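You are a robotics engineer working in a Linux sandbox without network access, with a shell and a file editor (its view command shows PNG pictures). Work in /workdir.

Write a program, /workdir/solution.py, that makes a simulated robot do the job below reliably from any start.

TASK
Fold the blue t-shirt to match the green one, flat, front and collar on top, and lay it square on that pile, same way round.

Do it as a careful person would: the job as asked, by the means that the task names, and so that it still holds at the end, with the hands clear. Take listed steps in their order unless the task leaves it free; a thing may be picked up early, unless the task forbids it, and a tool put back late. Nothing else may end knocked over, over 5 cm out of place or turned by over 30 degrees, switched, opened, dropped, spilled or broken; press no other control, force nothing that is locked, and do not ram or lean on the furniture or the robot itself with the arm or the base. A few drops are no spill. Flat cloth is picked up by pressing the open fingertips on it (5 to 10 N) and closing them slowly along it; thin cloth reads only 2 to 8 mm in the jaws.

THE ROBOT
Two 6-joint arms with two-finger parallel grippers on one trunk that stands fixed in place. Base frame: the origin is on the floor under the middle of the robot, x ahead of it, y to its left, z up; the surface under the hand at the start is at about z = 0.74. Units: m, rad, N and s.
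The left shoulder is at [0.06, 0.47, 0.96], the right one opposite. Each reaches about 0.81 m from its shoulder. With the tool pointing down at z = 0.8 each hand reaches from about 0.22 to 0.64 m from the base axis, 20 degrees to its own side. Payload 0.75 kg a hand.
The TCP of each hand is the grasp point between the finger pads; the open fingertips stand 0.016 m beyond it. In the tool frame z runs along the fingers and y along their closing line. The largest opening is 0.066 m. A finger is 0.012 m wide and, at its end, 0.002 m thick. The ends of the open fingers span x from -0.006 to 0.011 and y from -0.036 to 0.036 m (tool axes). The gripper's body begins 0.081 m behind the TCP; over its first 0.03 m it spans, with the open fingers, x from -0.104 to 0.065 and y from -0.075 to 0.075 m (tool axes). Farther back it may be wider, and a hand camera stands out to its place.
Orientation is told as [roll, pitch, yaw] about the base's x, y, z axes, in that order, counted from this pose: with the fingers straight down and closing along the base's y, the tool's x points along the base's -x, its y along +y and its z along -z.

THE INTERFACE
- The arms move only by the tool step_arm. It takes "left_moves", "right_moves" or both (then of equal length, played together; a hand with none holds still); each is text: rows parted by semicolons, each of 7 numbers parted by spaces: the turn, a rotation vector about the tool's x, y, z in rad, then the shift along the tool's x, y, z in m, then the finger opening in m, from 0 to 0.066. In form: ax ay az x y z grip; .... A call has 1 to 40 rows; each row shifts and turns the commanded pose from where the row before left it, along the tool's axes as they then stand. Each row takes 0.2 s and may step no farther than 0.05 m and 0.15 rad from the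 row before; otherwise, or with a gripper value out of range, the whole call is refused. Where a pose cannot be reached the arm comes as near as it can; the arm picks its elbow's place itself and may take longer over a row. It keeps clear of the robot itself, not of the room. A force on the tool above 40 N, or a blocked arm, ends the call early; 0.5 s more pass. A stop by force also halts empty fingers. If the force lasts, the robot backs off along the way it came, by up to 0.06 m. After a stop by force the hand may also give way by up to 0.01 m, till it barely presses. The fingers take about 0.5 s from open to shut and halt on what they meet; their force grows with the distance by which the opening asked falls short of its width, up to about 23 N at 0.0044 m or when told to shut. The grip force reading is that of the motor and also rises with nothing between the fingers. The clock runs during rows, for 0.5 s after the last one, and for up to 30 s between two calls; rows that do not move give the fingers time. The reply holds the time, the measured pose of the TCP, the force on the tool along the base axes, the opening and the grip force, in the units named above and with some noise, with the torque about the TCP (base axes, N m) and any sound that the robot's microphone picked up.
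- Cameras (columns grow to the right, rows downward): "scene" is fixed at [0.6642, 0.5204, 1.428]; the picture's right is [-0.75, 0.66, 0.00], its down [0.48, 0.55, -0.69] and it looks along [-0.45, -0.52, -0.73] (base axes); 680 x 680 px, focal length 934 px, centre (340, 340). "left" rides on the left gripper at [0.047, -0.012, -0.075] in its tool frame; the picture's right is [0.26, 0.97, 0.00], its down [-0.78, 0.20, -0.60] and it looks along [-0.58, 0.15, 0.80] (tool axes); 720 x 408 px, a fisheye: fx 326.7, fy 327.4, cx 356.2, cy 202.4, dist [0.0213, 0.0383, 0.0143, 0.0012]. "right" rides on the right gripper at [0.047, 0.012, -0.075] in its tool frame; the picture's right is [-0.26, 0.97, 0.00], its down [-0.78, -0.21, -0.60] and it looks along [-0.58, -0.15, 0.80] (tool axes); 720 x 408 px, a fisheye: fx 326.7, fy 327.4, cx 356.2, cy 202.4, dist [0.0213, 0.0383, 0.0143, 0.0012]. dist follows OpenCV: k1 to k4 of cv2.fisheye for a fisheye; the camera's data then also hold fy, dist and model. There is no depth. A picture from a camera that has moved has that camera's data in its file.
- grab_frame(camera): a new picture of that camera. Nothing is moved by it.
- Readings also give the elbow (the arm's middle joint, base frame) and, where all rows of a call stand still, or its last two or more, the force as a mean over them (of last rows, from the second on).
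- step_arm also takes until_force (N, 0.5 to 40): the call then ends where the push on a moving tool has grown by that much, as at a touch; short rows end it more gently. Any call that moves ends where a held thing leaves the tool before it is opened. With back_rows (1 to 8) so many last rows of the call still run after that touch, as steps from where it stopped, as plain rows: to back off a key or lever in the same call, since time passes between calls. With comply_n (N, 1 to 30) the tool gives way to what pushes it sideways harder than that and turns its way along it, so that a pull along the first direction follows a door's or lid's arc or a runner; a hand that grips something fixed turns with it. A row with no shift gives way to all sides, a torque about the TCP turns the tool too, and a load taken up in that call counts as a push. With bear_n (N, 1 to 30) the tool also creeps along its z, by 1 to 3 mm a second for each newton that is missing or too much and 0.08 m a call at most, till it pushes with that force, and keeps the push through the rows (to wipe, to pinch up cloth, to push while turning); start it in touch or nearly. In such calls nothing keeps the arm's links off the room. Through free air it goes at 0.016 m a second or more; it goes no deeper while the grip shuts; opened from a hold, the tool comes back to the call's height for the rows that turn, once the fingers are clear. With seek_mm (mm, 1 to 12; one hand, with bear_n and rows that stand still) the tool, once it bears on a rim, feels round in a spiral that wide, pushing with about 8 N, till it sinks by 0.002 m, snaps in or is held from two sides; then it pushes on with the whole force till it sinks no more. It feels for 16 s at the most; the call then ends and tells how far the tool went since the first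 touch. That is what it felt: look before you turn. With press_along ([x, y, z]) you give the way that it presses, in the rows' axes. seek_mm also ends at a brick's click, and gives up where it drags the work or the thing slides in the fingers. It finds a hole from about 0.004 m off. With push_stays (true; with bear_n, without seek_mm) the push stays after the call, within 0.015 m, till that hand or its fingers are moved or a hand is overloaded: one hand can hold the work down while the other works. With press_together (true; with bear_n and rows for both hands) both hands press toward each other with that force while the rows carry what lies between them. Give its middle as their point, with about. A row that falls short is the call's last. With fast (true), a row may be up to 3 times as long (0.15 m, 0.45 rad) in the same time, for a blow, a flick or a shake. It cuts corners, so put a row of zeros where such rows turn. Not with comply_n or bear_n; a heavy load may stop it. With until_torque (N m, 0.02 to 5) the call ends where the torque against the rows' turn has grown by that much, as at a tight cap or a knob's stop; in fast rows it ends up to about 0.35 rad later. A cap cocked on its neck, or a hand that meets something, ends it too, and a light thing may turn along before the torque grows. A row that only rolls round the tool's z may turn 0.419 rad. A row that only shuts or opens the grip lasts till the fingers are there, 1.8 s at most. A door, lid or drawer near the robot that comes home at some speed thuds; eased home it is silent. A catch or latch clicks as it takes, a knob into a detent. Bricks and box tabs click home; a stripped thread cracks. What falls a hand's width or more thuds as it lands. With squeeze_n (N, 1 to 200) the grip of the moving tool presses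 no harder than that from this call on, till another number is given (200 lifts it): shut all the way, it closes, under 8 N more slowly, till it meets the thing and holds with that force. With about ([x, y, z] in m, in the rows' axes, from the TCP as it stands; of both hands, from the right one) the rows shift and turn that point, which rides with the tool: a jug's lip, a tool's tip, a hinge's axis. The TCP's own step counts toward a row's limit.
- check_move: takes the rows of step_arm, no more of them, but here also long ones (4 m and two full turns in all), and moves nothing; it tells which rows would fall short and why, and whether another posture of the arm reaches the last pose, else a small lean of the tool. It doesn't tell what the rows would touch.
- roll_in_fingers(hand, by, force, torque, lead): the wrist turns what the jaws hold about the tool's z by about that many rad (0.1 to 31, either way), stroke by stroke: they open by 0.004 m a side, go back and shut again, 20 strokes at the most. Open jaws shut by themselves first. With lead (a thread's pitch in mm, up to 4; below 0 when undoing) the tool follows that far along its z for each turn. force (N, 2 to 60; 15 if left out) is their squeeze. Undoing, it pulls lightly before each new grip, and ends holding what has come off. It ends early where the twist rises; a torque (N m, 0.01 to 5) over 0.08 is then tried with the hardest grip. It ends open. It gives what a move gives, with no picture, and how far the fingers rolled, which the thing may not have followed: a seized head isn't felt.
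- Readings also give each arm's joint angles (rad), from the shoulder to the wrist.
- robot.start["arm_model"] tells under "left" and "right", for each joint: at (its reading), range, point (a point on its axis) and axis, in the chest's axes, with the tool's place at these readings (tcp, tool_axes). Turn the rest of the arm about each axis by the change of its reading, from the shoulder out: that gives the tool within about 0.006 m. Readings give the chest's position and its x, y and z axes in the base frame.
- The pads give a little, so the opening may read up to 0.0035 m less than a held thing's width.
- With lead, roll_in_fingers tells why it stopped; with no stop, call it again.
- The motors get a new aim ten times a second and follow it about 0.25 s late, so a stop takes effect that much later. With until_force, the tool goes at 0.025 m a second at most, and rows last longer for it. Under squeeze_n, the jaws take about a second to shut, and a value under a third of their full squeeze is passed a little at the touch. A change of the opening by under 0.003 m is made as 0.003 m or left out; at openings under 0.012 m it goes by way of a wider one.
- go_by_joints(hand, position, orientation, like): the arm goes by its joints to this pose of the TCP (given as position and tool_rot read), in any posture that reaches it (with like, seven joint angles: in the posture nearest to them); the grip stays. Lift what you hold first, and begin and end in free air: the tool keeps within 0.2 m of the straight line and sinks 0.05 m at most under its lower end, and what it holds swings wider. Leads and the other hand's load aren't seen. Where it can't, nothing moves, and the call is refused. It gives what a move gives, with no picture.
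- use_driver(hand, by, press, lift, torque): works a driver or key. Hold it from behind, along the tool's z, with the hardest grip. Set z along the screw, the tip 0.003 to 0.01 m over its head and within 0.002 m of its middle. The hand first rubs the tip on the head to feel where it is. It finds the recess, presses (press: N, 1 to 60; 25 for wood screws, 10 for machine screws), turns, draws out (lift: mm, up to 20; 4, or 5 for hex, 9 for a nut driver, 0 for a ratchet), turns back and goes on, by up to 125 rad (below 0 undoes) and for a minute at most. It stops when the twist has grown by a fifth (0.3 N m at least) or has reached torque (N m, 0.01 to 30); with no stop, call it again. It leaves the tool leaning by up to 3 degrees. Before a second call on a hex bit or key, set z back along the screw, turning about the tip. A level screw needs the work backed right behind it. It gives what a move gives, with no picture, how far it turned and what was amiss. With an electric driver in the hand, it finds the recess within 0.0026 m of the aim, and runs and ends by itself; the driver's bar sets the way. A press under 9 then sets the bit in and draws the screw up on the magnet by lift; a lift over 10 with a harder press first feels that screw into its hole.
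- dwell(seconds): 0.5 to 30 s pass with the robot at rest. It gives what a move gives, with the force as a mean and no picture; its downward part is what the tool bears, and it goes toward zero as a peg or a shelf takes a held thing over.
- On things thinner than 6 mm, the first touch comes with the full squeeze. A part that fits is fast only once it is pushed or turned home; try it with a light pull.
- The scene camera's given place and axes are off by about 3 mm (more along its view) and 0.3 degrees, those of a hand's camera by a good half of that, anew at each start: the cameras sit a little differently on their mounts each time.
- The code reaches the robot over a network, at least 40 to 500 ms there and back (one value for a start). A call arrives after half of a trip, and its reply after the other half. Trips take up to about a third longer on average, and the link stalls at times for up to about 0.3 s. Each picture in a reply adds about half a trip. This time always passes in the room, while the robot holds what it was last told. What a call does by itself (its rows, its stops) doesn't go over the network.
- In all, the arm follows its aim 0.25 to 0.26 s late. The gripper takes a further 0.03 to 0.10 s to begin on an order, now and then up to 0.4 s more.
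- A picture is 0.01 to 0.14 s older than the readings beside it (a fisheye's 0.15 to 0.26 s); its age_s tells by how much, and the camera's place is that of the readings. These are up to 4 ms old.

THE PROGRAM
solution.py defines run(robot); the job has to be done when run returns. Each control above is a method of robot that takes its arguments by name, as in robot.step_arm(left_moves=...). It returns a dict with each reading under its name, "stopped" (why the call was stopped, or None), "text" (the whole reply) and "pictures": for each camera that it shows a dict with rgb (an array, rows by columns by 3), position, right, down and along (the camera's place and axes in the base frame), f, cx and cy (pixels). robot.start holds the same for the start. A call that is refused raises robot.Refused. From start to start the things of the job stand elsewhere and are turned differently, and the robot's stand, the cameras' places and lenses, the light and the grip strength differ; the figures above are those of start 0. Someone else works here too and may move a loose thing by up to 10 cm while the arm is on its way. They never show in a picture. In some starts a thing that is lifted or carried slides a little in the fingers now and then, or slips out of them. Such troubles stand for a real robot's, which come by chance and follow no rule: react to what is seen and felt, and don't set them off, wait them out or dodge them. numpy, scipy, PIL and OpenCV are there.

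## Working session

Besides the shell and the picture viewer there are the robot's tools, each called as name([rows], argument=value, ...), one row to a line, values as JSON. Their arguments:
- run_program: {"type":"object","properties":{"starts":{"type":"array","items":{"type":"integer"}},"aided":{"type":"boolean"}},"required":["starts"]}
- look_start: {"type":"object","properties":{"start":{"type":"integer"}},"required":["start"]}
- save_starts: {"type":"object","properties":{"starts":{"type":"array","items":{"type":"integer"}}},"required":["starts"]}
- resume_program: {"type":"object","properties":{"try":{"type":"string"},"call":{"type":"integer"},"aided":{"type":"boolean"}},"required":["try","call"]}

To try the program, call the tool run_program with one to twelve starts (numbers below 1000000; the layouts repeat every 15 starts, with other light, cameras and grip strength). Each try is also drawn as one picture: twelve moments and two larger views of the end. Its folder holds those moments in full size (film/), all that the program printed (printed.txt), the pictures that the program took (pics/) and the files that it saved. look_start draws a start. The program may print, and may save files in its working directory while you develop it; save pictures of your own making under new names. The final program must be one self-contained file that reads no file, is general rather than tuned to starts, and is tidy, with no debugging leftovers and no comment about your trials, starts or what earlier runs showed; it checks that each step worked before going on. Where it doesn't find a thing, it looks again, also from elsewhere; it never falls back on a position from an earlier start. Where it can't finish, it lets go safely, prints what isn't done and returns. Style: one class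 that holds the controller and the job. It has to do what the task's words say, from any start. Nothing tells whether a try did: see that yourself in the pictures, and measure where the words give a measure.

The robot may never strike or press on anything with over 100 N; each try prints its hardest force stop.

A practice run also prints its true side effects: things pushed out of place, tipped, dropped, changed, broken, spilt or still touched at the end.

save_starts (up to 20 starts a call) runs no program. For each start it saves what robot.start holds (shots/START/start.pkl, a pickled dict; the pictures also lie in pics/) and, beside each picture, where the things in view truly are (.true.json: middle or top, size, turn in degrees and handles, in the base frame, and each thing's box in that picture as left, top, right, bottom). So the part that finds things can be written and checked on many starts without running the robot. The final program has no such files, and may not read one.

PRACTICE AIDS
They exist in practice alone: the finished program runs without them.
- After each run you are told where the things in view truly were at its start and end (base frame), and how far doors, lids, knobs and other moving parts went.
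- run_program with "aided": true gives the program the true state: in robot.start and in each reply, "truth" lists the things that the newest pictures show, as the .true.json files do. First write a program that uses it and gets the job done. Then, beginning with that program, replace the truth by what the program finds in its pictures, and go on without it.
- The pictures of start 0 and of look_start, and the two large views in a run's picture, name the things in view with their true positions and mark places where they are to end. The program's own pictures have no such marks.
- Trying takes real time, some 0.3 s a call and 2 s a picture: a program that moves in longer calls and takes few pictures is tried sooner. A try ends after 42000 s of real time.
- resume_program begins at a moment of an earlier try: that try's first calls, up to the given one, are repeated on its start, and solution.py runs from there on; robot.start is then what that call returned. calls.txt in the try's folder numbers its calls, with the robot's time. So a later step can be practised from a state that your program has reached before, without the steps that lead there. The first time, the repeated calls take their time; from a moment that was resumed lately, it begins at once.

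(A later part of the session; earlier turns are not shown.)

```bash
cd /workdir; ls; ls dev; wc -l dev/*.py; cat dev/base4.py
```

```text
dev
pics
runs
shots
solution.py
start0
base.py
base2.py
base3.py
base4.py
e1.py
e2.py
e3.py
e4.py
e5.py
e6.py
fake.py
geo.py
hv.py
hv2.py
log.pkl
log.txt
ov.py
p1.py
sheet.py
st.py
   44 dev/base.py
   89 dev/base2.py
   94 dev/base3.py
  102 dev/base4.py
   24 dev/e1.py
   47 dev/e2.py
   94 dev/e3.py
  213 dev/e4.py
  236 dev/e5.py
  257 dev/e6.py
   61 dev/fake.py
   39 dev/geo.py
   16 dev/hv.py
   23 dev/hv2.py
   18 dev/ov.py
   12 dev/p1.py
   16 dev/sheet.py
   14 dev/st.py
 1399 total
import numpy as np, cv2, pickle, time
from scipy.spatial.transform import Rotation as Rot
R0=np.diag([-1.,1.,-1.]); HANDS=('left','right'); TIP=0.016; ZT=0.740
SH={'left':np.array([0.06,0.47,0.96]),'right':np.array([0.06,-0.47,0.96])}
rad=np.radians
def rpyR(rpy): return Rot.from_euler('xyz',rpy).as_matrix()@R0
def toolR(yaw=0,tilt=0,toward=0):
    ax=np.array([np.sin(toward),-np.cos(toward),0])
    return Rot.from_rotvec(ax*tilt).as_matrix()@Rot.from_euler('z',yaw).as_matrix()@R0
def span(h,tip,R): return np.linalg.norm(tip-R[:,2]*0.216-SH[h])
def leanR(h,R,tip,lim=0.575,maxt=52):
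    d=tip-SH[h]; a=np.arctan2(d[1],d[0]); ax=np.array([np.sin(a),-np.cos(a),0])
    for t in np.arange(0,70,0.5):
        Q=Rot.from_rotvec(ax*rad(t)).as_matrix()@R
        if span(h,tip,Q)<=lim or -Q[2,2]<np.cos(rad(maxt)): break
    return Q
def graspR(h,tip,yaw0,lim=0.578,wy=1.0):
    best=None
    for dy in range(-90,91,5):
        for t in range(0,46):
            y=yaw0+rad(dy); R=toolR(y,rad(t),y); e=max(0,span(h,tip,R)-lim)
            c=wy*dy*dy+2*t*t+e*1e6
            if best is None or c<best[0]: best=(c,y,rad(t))
            if e==0: break
    return best[1],best[2]
def P3(p,z): return np.array([p[0],p[1],z],float)
def dirs(a): return np.array([np.cos(a),np.sin(a)]),np.array([-np.sin(a),np.cos(a)])
LOG=open('log.txt','w')
def print(*a,**k): LOG.write(' '.join(str(x) for x in a)+'\n'); LOG.flush()
class Base:
    """poses are (fingertip point, R, grip)"""
    def __init__(s,robot):
        s.r=robot; s.last=robot.start; s.log=[]; s.t0=time.time(); s.T={}; s.note(robot.start)
        s.cmd={h:(*s.pose(h),s.last[h+'_opening']) for h in HANDS}
    def note(s,r):
        for o in r.get('truth') or []: s.T[o['name'].split()[-2]]=o
    def pose(s,h):
        R=rpyR(s.last[h+'_tool_rot']); return np.array(s.last[h+'_position'],float)+R[:,2]*TIP,R
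    def show(s,tag,hands=HANDS):
        l=s.last
        for h in hands:
            p,R=s.pose(h); c=s.cmd[h]
            print(f"{tag:8s} t={l['time_s']} w={time.time()-s.t0:.0f} {h[0]} tip={np.round(p,3).tolist()} err={np.round((p-c[0])*1000).astype(int).tolist()} rerr={np.round(np.degrees(Rot.from_matrix(R@c[1].T).as_rotvec()),1).tolist()} F={l.get(h+'_mean force',l[h+'_ft_force'])} o={l[h+'_opening']} g={l[h+'_grasp_force']} {l['stopped'] or ''}",flush=True)
        extra=[x for x in l['text'].split('\n') if x and not x.startswith(('left_','right_','time_s','chest','left joints','right joints'))]
        if extra: print('   ',extra)
    def rows(s,h,way):
        p,R,_=s.cmd[h]; p=p-R[:,2]*TIP; out=[]
        for q,Q,g in way:
            q=q-Q[:,2]*TIP
            out.append(' '.join(f'{v:.5f}' for v in [*Rot.from_matrix(R.T@Q).as_rotvec(),*(R.T@(q-p)),g])); p,R=q,Q
        return ';'.join(out)
    def play(s,ways,**kw):
        n=len(next(iter(ways.values())))
        for i in range(0,n,40):
            a={h+'_moves':s.rows(h,w[i:i+40]) for h,w in ways.items()}
            s.last=s.r.step_arm(**a,**kw)
            for h,w in ways.items():
                s.cmd[h]=w[i:i+40][-1]
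                if s.last['stopped'] or h+' hand out of reach' in s.last['text']:
                    s.show('SHORT',[h]); s.cmd[h]=(*s.pose(h),s.cmd[h][2])
        return s.last
    def through(s,keys,**kw):
        """keys: list of (dict hand->(tip,R,grip), step)"""
        hands=[h for h in HANDS if any(h in k for k,_ in keys)]
        cur={h:s.cmd[h] for h in hands}; ways={h:[] for h in hands}
        for k,step in keys:
            goal={}
            for h in hands:
                g=k.get(h,cur[h]); goal[h]=tuple(np.array(a,float) if a is not None else b for a,b in zip(g,cur[h]))
            n=1
            if step>=1: n=int(step)
            for h in hands:
                n=max(n,int(np.ceil(np.linalg.norm(goal[h][0]-cur[h][0])/min(step,0.046)-1e-6)),int(np.ceil(Rot.from_matrix(cur[h][1].T@goal[h][1]).magnitude()/0.145)))
            for h in hands:
                p,R,g=cur[h]; q,Q,G=goal[h]; w=Rot.from_matrix(R.T@Q).as_rotvec()
                ways[h]+=[(p+(q-p)*i/n,R@Rot.from_rotvec(w*i/n).as_matrix(),float(g+(G-g)*i/n)) for i in range(1,n+1)]
            cur=goal
        ways={h:[(p,leanR(h,R,p,0.592,75) if span(h,p,R)>0.592 else R,g) for p,R,g in w] for h,w in ways.items()}
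        out={h:[] for h in hands}; prev={h:s.cmd[h] for h in hands}
        for i in range(len(ways[hands[0]])):
            w={h:Rot.from_matrix(prev[h][1].T@ways[h][i][1]).as_rotvec() for h in hands}
            n=max(int(max(np.linalg.norm(w[h])/0.149,(np.linalg.norm(ways[h][i][0]-prev[h][0])+0.016*np.linalg.norm(w[h]))/0.0495))+1 for h in hands)
            for h in hands:
                p,R,g=prev[h]; q,Q,G=prev[h]=ways[h][i]
                out[h]+=[(p+(q-p)*j/n,R@Rot.from_rotvec(w[h]*j/n).as_matrix(),g+(G-g)*j/n) for j in range(1,n+1)]
        return s.play(out,**kw)
    def snap(s,cams,tag=''):
        for cam in cams.split():
            r=s.r.grab_frame(camera=cam); p=r['pictures'][cam]; s.note(r)
            s.log.append(dict(tag=tag,cam=cam,pic=p,read={k:v for k,v in r.items() if k!='pictures'},last={k:v for k,v in s.last.items() if k!='pictures'}))
        b=s.T.get('blue')
        if b: print('  truth',tag,b['own_corners'],'neck',b['neck'],'top',b['top_z'],'c',b['corners'])
        s.save()
    def save(s): pickle.dump(s.log,open('log.pkl','wb'))
    def pinch(s,G,depth=0.011,tag='',two=False):
        """G: hand->(xy,R,opening)"""
        s.through([({h:(P3(g[0],ZT+0.08),g[1],g[2]) for h,g in G.items()},0.046),({h:(P3(g[0],ZT+0.01),None,None) for h,g in G.items()},0.035),({h:(P3(g[0],ZT-depth),None,None) for h,g in G.items()},0.012)])
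        s.show(tag+'press',G); s.snap(' '.join(G),tag+'press')
        ks=[({h:(None,None,0.0) for h in G},1)]
        if two: ks.insert(0,({h:(None,None,0.016) for h in G},1))
        s.through(ks)
        s.show(tag+'shut',G); s.snap(' '.join(G),tag+'shut')
```

```bash
cd /workdir; cat dev/e6.py; cat dev/fake.py
```

```text
def camR(p): return np.array([p['right'],p['down'],p['along']],float).T
def project(p,P):
    q=(np.asarray(P,float)-p['position'])@camR(p)
    r=np.hypot(q[...,0],q[...,1])+1e-12; th=np.arctan2(r,q[...,2]); k=p['dist']; t2=th*th
    d=th*(1+t2*(k[0]+t2*(k[1]+t2*(k[2]+t2*k[3]))))
    return np.stack([p['cx']+p['f']*d*q[...,0]/r,p['cy']+p['fy']*d*q[...,1]/r],-1)
def extreme(pic,c,d,z=0.744):
    g=np.arange(-0.06,0.06,0.001); X,Y=np.meshgrid(c[0]+g,c[1]+g,indexing='ij')
    uv=project(pic,np.stack([X,Y,np.full_like(X,z)],-1)).astype(np.float32)
    im=cv2.remap(pic['rgb'],uv[...,0],uv[...,1],cv2.INTER_LINEAR).astype(int)
    m=cv2.morphologyEx(((im[...,2]-im[...,0]>25)&(im[...,2]>70)).astype(np.uint8),cv2.MORPH_OPEN,np.ones((3,3),np.uint8))>0
    if m.sum()<200: return c
    P=np.stack([X[m],Y[m]],-1); s=P@d; q=P[s>s.max()-0.003].mean(0)+0.002*d
    return q if np.linalg.norm(q-c)<0.035 else c
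def unit(v): v=np.array(v,float); return v/np.linalg.norm(v)
def Rz(a): return Rot.from_euler('z',a).as_matrix()
def lean(R,t,toward): return Rot.from_rotvec(np.array([np.sin(toward),-np.cos(toward),0])*t).as_matrix()@R
def slerp(A,B,f): return A@Rot.from_rotvec(Rot.from_matrix(A.T@B).as_rotvec()*f).as_matrix()
def at(pose,u,v): U,V=dirs(pose[1]); return pose[0]+u*U+v*V
def wrap(a): return (a+np.pi)%(2*np.pi)-np.pi
REST={'left':(np.array([0.36,0.33,1.0]),toolR(rad(-40),rad(10),rad(-40)),0.066),'right':(np.array([0.36,-0.25,1.0]),toolR(rad(40),rad(10),rad(40)),0.066)}
def shirt_pose(b,use='both'):
    if b.fake and hasattr(b,'guess'): return b.guess
    c=np.array(b.T['blue']['own_corners'])[:,:2]; n=np.array(b.T['blue']['neck'])[:2]
    if use=='both': a=np.arctan2(*(n-(c[0]+c[1])/2)[::-1])
    elif use=='left': a=np.arctan2(*(n-c[1])[::-1])+np.arctan2(0.1665,0.435)
    else: a=np.arctan2(*(n-c[0])[::-1])-np.arctan2(0.1665,0.435)
    return n-0.439*dirs(a)[0],a
def ends(b):
    c=np.array(b.T['blue']['corners'])[:,:2]; n=np.array(b.T['blue']['neck'])[:2]
    o=np.argsort(-np.linalg.norm(c-n,axis=1)); m=c[o[:2]].mean(0); a=np.arctan2(*(n-m)[::-1])
    print('  ends',m,round(np.degrees(a),1),'W',np.linalg.norm(c[o[0]]-c[o[1]]).round(3),np.linalg.norm(c[o[2]]-c[o[3]]).round(3),'L',np.linalg.norm(n-m).round(3))
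    return m,a,n,c
def strip_pose(b):
    if b.fake: return b.guess
    m,a,n,c=ends(b); return n-0.439*dirs(a)[0],a
def packet_pose(b):
    if b.fake: return b.guess
    m,a,n,c=ends(b); return m+0.112*dirs(a)[0],a

HULL=np.array([(x,y,-0.097) for x in(-0.012,0.012) for y in(-0.075,0.075)]+[(x,y,z) for x in(-0.104,0.065) for y in(-0.012,0.012) for z in(-0.097,-0.127)])
def clear(tip,R):
    H=tip+HULL@R.T; return bool(((H[:,0]>0.182)|(H[:,2]>0.85)).all())
def reachR(h,tip,yaw0,lim=0.584,wy=1.0,dmax=40):
    best=None
    for dy in range(-dmax,dmax+1,5):
        for t in sorted(range(-32,45,2),key=abs):
            y=yaw0+rad(dy); R=toolR(y,rad(t),y)
            if span(h,tip,R)<=lim and clear(tip,R):
                c=wy*dy*dy+t*t
                if best is None or c<best[0]: best=(c,y,rad(t))
                break
    return best and best[1:]
def look(b,y,tag,x=0.44):
    k={'left':(np.array([x,y+0.21,1.09]),toolR(rad(-90),rad(15),rad(-90)),0.066),'right':REST['right']}
    b.through([({h:(P3(b.cmd[h][0],max(b.cmd[h][0][2],0.88)),leanR(h,b.cmd[h][1],P3(b.cmd[h][0],0.88),0.59,70),None) for h in HANDS},0.04),(k,0.046)]); b.show(tag); b.snap('scene left right',tag)
def slide(b,pose,goal,M,tag,z=-0.010,Rf=None,n=1,spread=0.0):
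    mid=np.mean([M[h] for h in M],0)
    def k(ps,z,f=0):
        o={}
        for h in M:
            m=np.array(M[h])+f*spread*unit(np.array(M[h])-mid)
            tip=P3(at(ps,*m),ZT+z); R=Rf(h,ps) if Rf else toolR(rad(-50 if h=='left' else 55))
            o[h]=(tip,leanR(h,R,tip,0.58),0.0)
        return o
    b.through([(k(pose,0.09),0.046),(k(pose,0.025),0.035),(k(pose,z),0.015)]); b.show(tag+'0',M); b.snap('scene',tag+'0')
    b.through([(k((pose[0]+(goal[0]-pose[0])*f,pose[1]+(goal[1]-pose[1])*f),z+0.004,f),0.022) for f in np.arange(1,n+1)/n]); b.show(tag+'1',M)
    b.through([(k(goal,0.09,1),0.04)]); b.guess=goal; b.snap('scene '+' '.join(M),tag+'2')
def sleeve_grasp(h,side,pose,w,lim=0.585):
    c=at(pose,0.340,side*0.259); out=unit(at(pose,0.27,side*0.96)-pose[0])
    g=reachR(h,P3(c-0.015*out,ZT),pose[1]-side*rad(15),lim=lim,wy=0.4)
    if not g: return None
    yaw,t=g; inner=c-0.032*out; xy=inner+side*dirs(yaw)[1]*(w/2+0.001)
    return (xy,toolR(yaw,t,yaw),w),(c,out),(0.340-0.27*0.032,0.259-0.96*0.032)
def hem_grasp(h,side,pose,D,lim=0.585):
    w=D+0.007; c=at(pose,0,side*0.1665); out=unit(at(pose,-1,side)-pose[0])
    g=reachR(h,P3(c-0.016*out,ZT-0.011),pose[1]+rad(45*side),lim=lim,wy=2,dmax=35)
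    if not g: return None
    yaw,t=g; f,l=dirs(yaw); inner=c-D*unit(out+side*l)+0.003*f
    xy=inner+side*l*(w/2+0.001)+f*np.interp(t,rad([-15,0,15]),[-0.005,0.003,0.010]); U,V=dirs(pose[1])
    return (xy,toolR(yaw,t,yaw),w),(c,out),((inner-pose[0])@U,side*(inner-pose[0])@V)
def pile_pose(b):
    if b.fake and hasattr(b,'pile'): return b.pile
    g=b.T['green']; return np.array(g['centre'][:2]),rad(g['yaw']+90)
def rel(pose,u,v): return at(pose,u,v)-pose[0]
def bring_shirt(b,pose):
    def ok(p,m): return all(sleeve_grasp('right',-1,(p+d,pose[1]),0.04,0.578) and hem_grasp('left',-1,(p+d,pose[1]),0.042,0.575) for d in ([-m,0],[m,0]))
    if ok(pose[0],0.004): return pose
    for d in sorted((np.array([x,y]) for x in np.arange(-0.12,0.121,0.02) for y in np.arange(-0.12,0.121,0.04)),key=lambda d:np.hypot(d[0],1.5*d[1])):
        if ok(pose[0]+d,0.022): break
    print('bring',d); u=0.34 if d[0]>0.005 else 0.06
    slide(b,pose,(pose[0]+d,pose[1]),{'left':(u,0.125),'right':(u,-0.13)},'pre',spread=0.005)
    look(b,pose[0][1]+d[1]+0.1,'prelook'); return shirt_pose(b)
def pinch(b,G,C,tag,depth=0.011,z=0.744):
    """G: hand->(xy,R,opening); C: hand->(expected corner, outward direction)"""
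    b.through([({h:(P3(g[0],ZT+0.11),g[1],0.066) for h,g in G.items()},0.046)]); off={h:np.zeros(2) for h in G}; first={}; todo=list(G)
    for k in range(3):
        t=tag+'x'*k
        b.through([({h:(P3(G[h][0]+off[h],ZT+0.045),G[h][1],0.066) for h in todo},0.03)]); b.snap(' '.join(todo),t+'hover')
        for i,h in enumerate(todo):
            if h in C and not b.fake: off[h]=extreme(b.log[i-len(todo)]['pic'],C[h][0]+off[h],C[h][1],z)-C[h][0]
            print(t,'offset',h,np.round(off[h]*1000)); first.setdefault(h,off[h])
        xy={h:G[h][0]+off[h]-0.004*unit(G[h][0]-SH[h][:2])-(0.005*k*C[h][1] if h in C else 0) for h in todo}; Q={h:G[h][1] for h in todo}
        for h in todo:
            for _ in range(20):
                if not clear(P3(xy[h],ZT-depth-0.003*k),Q[h]): Q[h]=lean(Q[h],rad(-1),0)
        b.through([({h:(P3(xy[h],ZT+0.035),Q[h],G[h][2]) for h in todo},2),({h:(P3(xy[h],ZT+0.01),None,None) for h in todo},0.015),({h:(P3(xy[h],ZT-depth-0.003*k),None,None) for h in todo},0.012)])
        b.show(t+'press',todo); b.snap(' '.join(todo),t+'press')
        for _ in range(2):
            b.through([({h:(None,None,0.0) for h in todo},1)])
            if not b.last['stopped']: break
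        b.show(t+'shut',todo); b.snap('scene '+' '.join(todo),t+'shut')
        todo=[h for h in todo if b.last[h+'_opening']<0.0006]
        if not todo: break
        b.through([({h:(P3(xy[h],ZT+0.05),None,None) for h in todo},0.03)])
    return first
def two_hand_fold(b,side,pose,goal,tag,V):
    A=V['A']; own,other=('left','right') if side>0 else ('right','left')
    G={}; C={}; I={}
    G[own],C[own],I[own]=sleeve_grasp(own,side,pose,0.04) or sleeve_grasp(own,side,pose,0.04,0.62)
    G[other],C[other],I[other]=hem_grasp(other,side,pose,V['hD']) or hem_grasp(other,side,pose,V['hD'],0.65)
    print(tag,'grasps',{h:(np.round(G[h][0],3).tolist(),np.round(Rot.from_matrix(G[h][1]@R0).as_euler('xyz',degrees=True)).tolist()) for h in G})
    off=pinch(b,G,C,tag)
    yw={h:np.arctan2(-G[h][1][1,0],-G[h][1][0,0])+goal[1]-pose[1] for h in HANDS}
    R1={own:toolR(yw[own]),other:toolR(yw[other])}
    R2={own:toolR(goal[1]),other:lean(toolR(goal[1]),rad(V['ln']),goal[1]+side*rad(90))}
    def key(f,g):
        k={}
        for h in HANDS:
            u,v,z=f(h); tip=P3(at(goal,u,v)+0.7*off[h],ZT+z); k[h]=(tip,leanR(h,slerp(R1[h],R2[h],g),tip,0.582),None)
        return k
    d={h:I[h][1]-A for h in HANDS}
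    hz={own:0.07 if side<0 else 0.035,other:0.022}; sh={own:0.02 if side<0 else 0.007,other:0.006}; sg={own:0.017,other:0.017 if side<0 else 0.006}
    end=key(lambda h:(I[h][0],side*(A+d[h]-sh[h]),hz[h]+sg[h]),0)
    b.through([({h:(P3(b.cmd[h][0]+(end[h][0]-b.cmd[h][0])*f,ZT+hz[h]*min(1,0.5+f)+sg[h]),slerp(b.cmd[h][1],end[h][1],f*f),None) for h in HANDS},0.025) for f in (0.12,0.3,0.5,0.75,1)])
    b.show(tag+'drag'); b.snap('scene left right',tag+'drag'); ks=[]; b.guess=goal
    for f,z,sag in ((0.45,0.68,0.02),(0,0.82,0.02),(-0.45,0.70,0.01),(-0.8,0.42,0),(-0.97,0.2,0)):
        ks.append((key(lambda h:(I[h][0]+V['du']*(h==own)*(1-f)/2,side*(A+d[h]*f),max(hz[h]*(f>0),d[h]*z,0.028)+sag),(1-f)/2),0.03))
    b.through(ks[:3]); b.snap('scene '+own,tag+'top'); b.through(ks[3:]); b.show(tag+'down'); b.snap('scene left right',tag+'down'); inw=-side*dirs(goal[1])[1]
    b.through([({h:(None,None,0.03) for h in HANDS},1),({h:(b.cmd[h][0]+P3(inw*(0.035 if h==other else V['cb']),0.025),None,None) for h in HANDS},0.02)])
    look(b,0.0,tag+'look')
SG={'left':1,'right':-1}
def true_corner(b,c):
    cs=np.array(b.T['blue']['corners'])[:,:2]; q=cs[np.argmin(np.linalg.norm(cs-c,axis=1))]
    return q if np.linalg.norm(q-c)<0.03 and not b.fake else c
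def collar_fold(b,pose,V):
    w=0.044; G={}; C={}
    for h,S in SG.items():
        c=at(pose,0.427,S*0.088); out=unit(rel(pose,0.45,S*0.89)); xy=c+rel(pose,V['cu'],-S*0.014)
        yaw,t=graspR(h,P3(xy,ZT),pose[1]-S*rad(35),lim=0.584,wy=2); G[h]=(xy,toolR(yaw,t,yaw),w); C[h]=(c,out); print('collar',h,xy,np.degrees([yaw-pose[1],t]))
    off=pinch(b,G,C,'C',depth=0.007,z=0.747)
    pose=strip_pose(b); a=pose[1]; u0=0.405; u1=V['u1']; H=V['h']; p0={h:b.cmd[h][0][:2] for h in HANDS}
    R2={h:lean(toolR(a-S*rad(90),rad(33),a-S*rad(90)),rad(5),a) for h,S in SG.items()}; ks=[]
    for f,z,sag in ((0.04,0.35*H,0.02),(0.12,0.7*H,0.02),(0.28,H,0.02),(0.5,H,0.017),(0.72,H,0.017),(0.88,0.5*(H+0.035),0.005),(1,0.038,0)):
        k={}
        for h,S in SG.items():
            tip=P3(p0[h]+rel(pose,(u1-u0)*f-0.004,-S*0.004*(1-f)),ZT+z+sag); k[h]=(tip,leanR(h,slerp(G[h][1],R2[h],min(1,f*1.6)),tip,0.586),None)
        ks.append((k,0.03))
    b.through(ks); b.show('Cdown'); b.snap('scene left right','Cdown')
    b.through([({h:(None,None,0.03) for h in HANDS},1),({h:(b.cmd[h][0]+P3(rel(pose,-0.004,S*0.03),0.05),None,None) for h,S in SG.items()},0.02)])
    b.guess=(at(pose,0.11,0),a+np.pi); look(b,0.0,'Clook')
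def facing(S,a,pitch=0,t=33):
    y=a-S*rad(90); return lean(toolR(y,rad(t),y),rad(pitch),a)
def hem_fold(b,pose,V):
    w=0.046; G={}; C={}; a=pose[1]
    for h,S in SG.items():
        c=true_corner(b,at(pose,0,S*0.090)); G[h]=(c+rel(pose,0.012,-S*0.022),facing(S,a),w); C[h]=(c,unit(rel(pose,-1,S)))
    off=pinch(b,G,C,'H',depth=0.003,z=0.748); p0={h:b.cmd[h][0][:2] for h in HANDS}
    def K(du,z,pitch=0): return {h:(P3(p0[h]+rel(pose,du,S*0.003),ZT+z),leanR(h,facing(S,a,pitch),P3(p0[h]+rel(pose,du,0),ZT+z),0.586),None) for h,S in SG.items()}
    b.through([(K(0,0.04),0.025),(K(-0.015,0.10),0.025),(K(-0.045,0.175),0.025)]); b.show('Hpull'); b.snap('scene left right','Hpull')
    n=np.array(b.T['blue']['neck'][:2]) if not b.fake else at(pose,0.32,0)
    e=(n-(p0['left']+p0['right'])/2-0.7*0)@dirs(a)[0]-V['he']; d=0.18; print('hem end',e)
    b.through([(K(e-d*(1+f),d*z+sag,V['hp']*(1-f)/2),0.035) for f,z,sag in ((0.4,0.82,0.02),(0,0.82,0.02),(-0.45,0.66,0.01),(-0.8,0.42,0),(-1,0.22,0))]); b.show('Hdown'); b.snap('scene left right','Hdown')
    b.through([({h:(None,None,0.03) for h in HANDS},1),({h:(b.cmd[h][0]+P3(rel(pose,0.02,S*0.02),0.04),None,None) for h,S in SG.items()},0.02)])
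    b.guess=(n-rel(pose,0.105,0),a); look(b,0.0,'Hlook')
def turn(b,goal,V):
    pose=packet_pose(b); pose=(pose[0],goal[1]+(pose[1]-goal[1])%(2*np.pi))
    mid=(np.array([0.41,0.4*goal[0][1]+0.6*pose[0][1]]),(pose[1]+goal[1])/2)
    for i,(p,q) in enumerate(((pose,mid),(mid,goal))):
        if i: p=packet_pose(b); p=(p[0],mid[1]+wrap(p[1]-mid[1]))
        ph=rad(85)-(p[1]+q[1])/2; M={'left':0.064*dirs(ph)[0],'right':-0.064*dirs(ph)[0]}
        def Rf(h,ps):
            y=ps[1]+ph; return toolR(y-rad(90),rad(21),y+(-np.pi if h=='left' else 0))
        slide(b,p,q,M,'W%d'%i,z=V['pz'],Rf=Rf,n=4)
PU,PV=0.1145,0.0945
def work_spot(pile):
    best=None
    for k in range(4):
        for psi in range(-28,29,4):
            for s in np.arange(0,0.45,0.005):
                w=(pile[0]+s*dirs(pile[1]+rad(90*k+psi))[0],pile[1])
                if np.linalg.norm(at(w,0.13,0.07)-SH['left'][:2])<0.722 and min(at(w,-PU,v)[0] for v in(-PV,PV))>0.245:
                    c=w[0][1]+0.0004*abs(psi)+0.2*s
                    if best is None or c<best[0]: best=(c,w)
                    break
    return best[1]
def push(b,pile,to,tag,tilt=20):
    h='right'; d=unit(to-pile[0]); k=int(np.round(wrap(np.arctan2(d[1],d[0])-pile[1])/(np.pi/2))); a=pile[1]+k*np.pi/2; n,l=dirs(a)
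    depth,half=(PU,PV) if k%2==0 else (PV,PU); e=np.clip(-depth*(d@l)/(d@n),-half+0.055,half-0.055)
    c=pile[0]-(depth+0.008)*n+e*l; yaw=wrap(a); t=tilt
    if abs(wrap(yaw-rad(20)))>rad(125): yaw=wrap(yaw+np.pi)
    def K(xy,z):
        tip=P3(xy,ZT+z); return {h:(tip,leanR(h,toolR(yaw,rad(t),a),tip,0.582),0.066)}
    s0=c-0.035*n; m=to-pile[0]; print(tag,'side',k,'psi',np.degrees(np.arctan2(d@l,d@n)).round(),'move',m.round(3))
    b.through([(K(s0,0.14),0.046),(K(s0,0.04),0.04),(K(s0,0.004),0.02)]); b.snap('scene right',tag+'0')
    b.through([(K(c,0.008),0.012),(K(c+m,0.008),0.02)]); b.show(tag+'1',[h]); b.snap('scene right',tag+'1')
    b.through([(K(c+m-0.025*n,0.012),0.02),(K(c+m-0.04*n,0.14),0.04)]); b.pile=(to,pile[1])
def pile_look(b,c,tag):
    b.through([({'right':(np.array([c[0],c[1]+0.13,1.08]),leanR('right',toolR(rad(-90),rad(3),rad(-90)),np.array([c[0],c[1]+0.13,1.08]),0.58),0.066)},0.046)]); b.snap('scene right',tag)
    print(tag,{k:(b.T[k]['centre'],b.T[k]['yaw']+90) for k in ('green','red') if k in b.T})
def transfer(b,V):
    pose=packet_pose(b); pile=pile_pose(b); flip=V['T']=='F'; D=V['D']; w=D+0.016; G={}; C={}; s=-1 if flip else 1; a=wrap(pose[1]+flip*np.pi); top=0.782
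    def K(ps,u,z,pitch=0,v=0.066,o=None,g=None,f=0):
        k={}
        for h,S in SG.items():
            tip=P3(at(ps,u,S*v)+(o[h] if o else 0),z); k[h]=(tip,leanR(h,facing(S,ps[1],pitch),tip,0.586),g)
        return k
    b.through([(K(pile,-PU+D,0.93,v=0.075,g=0.066),0.046),(K(pile,-PU+D,top+0.045,V['pe'],v=0.075),0.035)]); b.show('Tcal'); b.snap('scene left right','Tcal'); b.through([(K(pile,-PU+D,0.90,v=0.075),0.04)])
    for h,S in SG.items():
        c=true_corner(b,at(pose,-0.112,s*S*0.090)); G[h]=(c+rel(pose,D-w/2,-s*S*V['vi']),facing(S,a),w); C[h]=(c,unit(rel(pose,-1,s*S)))
    off=pinch(b,G,C,'T',depth=V['Tz'],z=0.752); p0={h:b.cmd[h][0][:2] for h in HANDS}; m=(p0['left']+p0['right'])/2; v=np.linalg.norm(p0['left']-p0['right'])/2+0.003
    l=0.229-D+0.01; zh=top+l+0.035; ps=(m,a); U=pile[1]
    b.through([(K(ps,s*u*(0.3 if flip else 1),ZT+z,V['p0']*f,v),0.03) for u,z,f in ((0.005,0.05,0.2),(0.035,0.13,0.5),(0.09,0.20,0.8),(0.13,zh-ZT,1))]); b.show('Tup'); b.snap('scene left right','Tup')
    u0=V['u0']; u1=-PU+D-0.004
    b.through([(K(pile,u0,zh,V['p0'],v),0.025)]); b.show('Tover'); b.snap('scene left right','Tover'); ks=[]
    for f in (0.04,0.2,0.4,0.6,0.78,0.92,1):
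        z=l*((1-f)*(1-V['taut'])+V['taut']*np.sqrt(1-f*f)*(1-0.3*f*f))
        ks.append((K(pile,u0+(u1-u0)*f,top+0.022+z-0.035*(1-f),V['p0']+(V['pe']-V['p0'])*f,v),0.022))
    b.through(ks[:3]); b.snap('scene left right','Tmid'); b.through(ks[3:]); b.show('Tdown'); b.snap('scene left right','Tdown')
    b.through([({h:(None,None,V['op']) for h in HANDS},1),(K(pile,u1-V['cm'],top+0.05,V['pe'],v+0.015),0.015),(K(pile,u1-V['cm'],0.92,0,v+0.04),0.04)]); b.snap('scene left right','Topen')
    b.through([({'left':(np.array([0.40,0.22,1.05]),toolR(rad(-90),rad(28),rad(-90)),0.066),'right':REST['right']},0.046)]); b.snap('scene left','Tlook')
BASE=dict(A=0.094,du=0.004,ln=35,hD=0.042,cb=0.005,h=0.08,u1=0.018,cu=-0.008,he=0.055,hp=0,pz=-0.002,T='F',D=0.035,vi=0.028,Tz=0.002,p0=30,pe=20,u0=0.125,taut=0.6,op=0.035,cm=0.03)
N=dict(T='N',p0=10,pe=5,op=0.05,cm=0.005)
VARS={0.2262:dict(), 0.3554:dict(D=0.027,cb=0.025), 0.1375:dict(p0=0,pe=0,hp=-20), 0.1555:dict(D=0.045,p0=40,pe=30,cb=0.025), 0.2256:dict(D=0.03,p0=40,pe=35,taut=0.3,hp=-20), 0.3841:dict(p0=20,pe=0,taut=0.9,cb=0.025),
      0.3821:dict(N), 0.1806:dict(N,D=0.027,cb=0.025), 0.245:dict(N,D=0.045), 0.2651:dict(N,p0=25,pe=20,taut=0.3,cb=0.025), 0.2509:dict(N,taut=0.9,u0=0.11), 0.4006:dict(N,p0=0,pe=0,vi=0.036,cb=0.025)}
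def run(robot):
    b=Base(robot); b.fake=type(robot).__name__=='Fake'; b.show('start'); V={**BASE,**VARS[robot.start['left_position'][1]]}; print(V,b.fake)
    b.log+=[dict(tag='start',cam=c,pic=p,read={'truth':robot.start['truth']},last={}) for c,p in robot.start['pictures'].items()]
    b.through([({'left':(np.array([0.44,0.42,1.10]),toolR(rad(-90),rad(12),rad(-90)),0.066),'right':(np.array([0.45,-0.21,1.08]),toolR(rad(-90),rad(3),rad(-90)),0.066)},0.046)]); b.snap('scene left right','first')
    look(b,0.0,'second'); home=pile_pose(b)
    pose=bring_shirt(b,shirt_pose(b))
    two_hand_fold(b,-1,pose,(np.array([0.272,min(-0.005,pose[0][1]-0.02)]),rad(-6)),'R',V)
    pose=shirt_pose(b,'left'); two_hand_fold(b,1,pose,(np.array([0.272,max(0.025,pose[0][1]+0.025)]),rad(0)),'L',V)
    if V['T']=='F': hem_fold(b,strip_pose(b),V)
    else:
        slide(b,strip_pose(b),(np.array([0.218,0.0]),0.0),{'left':(0.245,0),'right':(0.06,0)},'mv',z=-0.006,Rf=lambda h,ps:toolR(rad(-20),rad(30),rad(-95)) if h=='left' else toolR(rad(90),rad(25),rad(90)))
        b.through([({'left':(np.array([0.52,0.13,0.86]),None,None),'right':(np.array([0.36,-0.13,0.86]),None,None)},0.046)])
        collar_fold(b,strip_pose(b),V)
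    home=pile_pose(b); W=work_spot(home); flip=V['T']=='F'; x=0.37 if flip else 0.44; xp=x+(0.10 if flip else -0.10)
    e0,e1=at(W,-PU,PV),at(W,PU,PV); edge=np.interp(xp,[e0[0],e1[0]],[e0[1],e1[1]])
    y=max(0.08,edge+0.125+0.066,max(e0[1],e1[1])+0.125); print('work',W,'packet',x,y)
    turn(b,(np.array([x,y]),-np.pi if flip else 0.0),V)
    b.through([({'left':(np.array([0.42,y+0.21,1.09]),toolR(rad(-90),rad(15),rad(-90)),0.066),'right':(b.cmd['right'][0]+[0,-0.12,0.1],None,None)},0.046)])
    pile_look(b,home[0],'P0'); b.snap('scene left','Wlook')
    push(b,pile_pose(b),W[0],'in'); pile_look(b,W[0],'P1')
    transfer(b,V); pile_look(b,W[0],'P2')
    push(b,pile_pose(b),home[0],'out'); pile_look(b,home[0],'P3'); print('home',home,b.T)
# kinematic stand-in for the robot: checks row limits, joint ranges, hand clearance and counts time
import numpy as np, pickle, json, sys, os
from scipy.spatial.transform import Rotation as Rot
from geo import load_start
R0=np.diag([-1.,1.,-1.]); J=[0,1,3,4,5,6]
class Arm:
    def __init__(s,m):
        s.at=np.array(m['at'])[J]; s.rng=np.array(m['range'])[J]; s.pt=np.array(m['point'])[J]+[0,0,0.96]; s.ax=np.array(m['axis'])[J]
        s.tcp=np.array(m['tcp'])+[0,0,0.96]; s.R=np.array(m['tool_axes']).T; s.q=s.at.copy()
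    def fk(s,q):
        R=np.eye(3); t=np.zeros(3); A=[]; P=[]
        for i in range(6):
            A.append(R@s.ax[i]); P.append(R@s.pt[i]+t)
            Q=Rot.from_rotvec(s.ax[i]*(q[i]-s.at[i])).as_matrix(); t=t+R@(s.pt[i]-Q@s.pt[i]); R=R@Q
        return R@s.tcp+t,R@s.R,np.array(A),np.array(P)
    def ik(s,p,R):
        q=s.q.copy()
        for _ in range(25):
            x,Q,A,P=s.fk(q); e=np.r_[p-x,0.2*Rot.from_matrix(R@Q.T).as_rotvec()]
            if np.linalg.norm(e)<3e-4: break
            Jm=np.vstack([np.cross(A,x-P).T,0.2*A.T]); q=np.clip(q+np.clip(Jm.T@np.linalg.solve(Jm@Jm.T+1e-5*np.eye(6),e),-.3,.3),*s.rng.T)
        dq=np.abs(q-s.q).max(); s.q=q; s.P=P; return np.linalg.norm(e),dq
def hull(p,R):
    pts=[(x,y,z) for x in(-0.012,0.012) for y in np.linspace(-0.075,0.075,5) for z in(-0.081,-0.11)]+[(x,y,z) for x in(-0.104,-0.07,0.065) for y in(-0.012,0.012) for z in(-0.081,-0.11,-0.13)]+[(x,y,z) for x in(-0.03,0.03) for y in(-0.03,0.03) for z in(-0.15,-0.19,-0.22)]
    return p+np.array(pts)@R.T
class Fake:
    class Refused(Exception): pass
    def __init__(s,i):
        s.i=i; s.start,T=load_start(i); T={**load_start((i+15)%30)[1],**T}; s.start['truth']=list(T.values()); s.t=0; s.said={}
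        s.p={h:np.array(s.start[h+'_position']) for h in('left','right')}; s.R={h:Rot.from_euler('xyz',s.start[h+'_tool_rot']).as_matrix()@R0 for h in s.p}; s.g={h:.066 for h in s.p}
        s.arm={h:Arm(s.start['arm_model'][h]) for h in s.p}; s.fake=True
    def rep(s):
        r=dict(s.start); r['time_s']=round(s.t,1); r.pop('truth')
        for h in s.p: r[h+'_position']=s.p[h].tolist(); r[h+'_tool_rot']=Rot.from_matrix(s.R[h]@R0).as_euler('xyz').tolist(); r[h+'_opening']=max(s.g[h],0.004)
        return r
    def warn(s,k,*a):
        if s.t-s.said.get(k,-9)>1.0: print('!!',s.i,f't={s.t:.1f}',k,*a)
        s.said[k]=s.t
    def step_arm(s,left_moves=None,right_moves=None,fast=False,**kw):
        k=3 if fast else 1
        M={h:[np.array(r.split(),float) for r in m.split(';')] for h,m in(('left',left_moves),('right',right_moves)) if m}
        n=len(next(iter(M.values()))); assert n<=40 and all(len(m)==n for m in M.values())
        for i in range(n):
            s.t+=0.2
            for h,m in M.items():
                r=m[i]; assert np.linalg.norm(r[:3])<=0.15*k and np.linalg.norm(r[3:6])<=0.05*k and 0<=r[6]<=0.066,r
                if np.abs(r[:6]).max()<1e-6 and abs(r[6]-s.g[h])>0.002 and h==list(M)[0]: s.t+=1.0
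                s.p[h]=s.p[h]+s.R[h]@r[3:6]; s.R[h]=s.R[h]@Rot.from_rotvec(r[:3]).as_matrix(); s.g[h]=r[6]
                e,dq=s.arm[h].ik(s.p[h],s.R[h]); q=s.arm[h].q; H=hull(s.p[h],s.R[h])
                if e>0.003: s.warn('reach '+h,s.p[h].round(3),round(e,3),np.degrees(q).round())
                elif dq>0.45: s.warn('jump '+h,s.p[h].round(3),np.degrees(q).round())
                if ((H[:,0]<0.178)&(H[:,2]<0.845)).any(): s.warn('platform '+h,s.p[h].round(3))
                if H[:,2].min()<0.755: s.warn('low '+h,s.p[h].round(3),H[:,2].min().round(3))
            d=np.linalg.norm(hull(s.p['left'],s.R['left'])[:,None]-hull(s.p['right'],s.R['right'])[None],axis=-1).min()
            if d<0.04: s.warn('hands',round(d,3),s.p['left'].round(3),s.p['right'].round(3))
        s.t+=0.7; return s.rep()
    def grab_frame(s,camera): s.t+=0.25; return s.rep()
    def check_move(s,**k): return {}
if __name__=='__main__':
    sys.path.insert(0,'/workdir'); import solution
    for i in sys.argv[1:]: f=Fake(int(i)); solution.run(f); print(i,'time',round(f.t))
```

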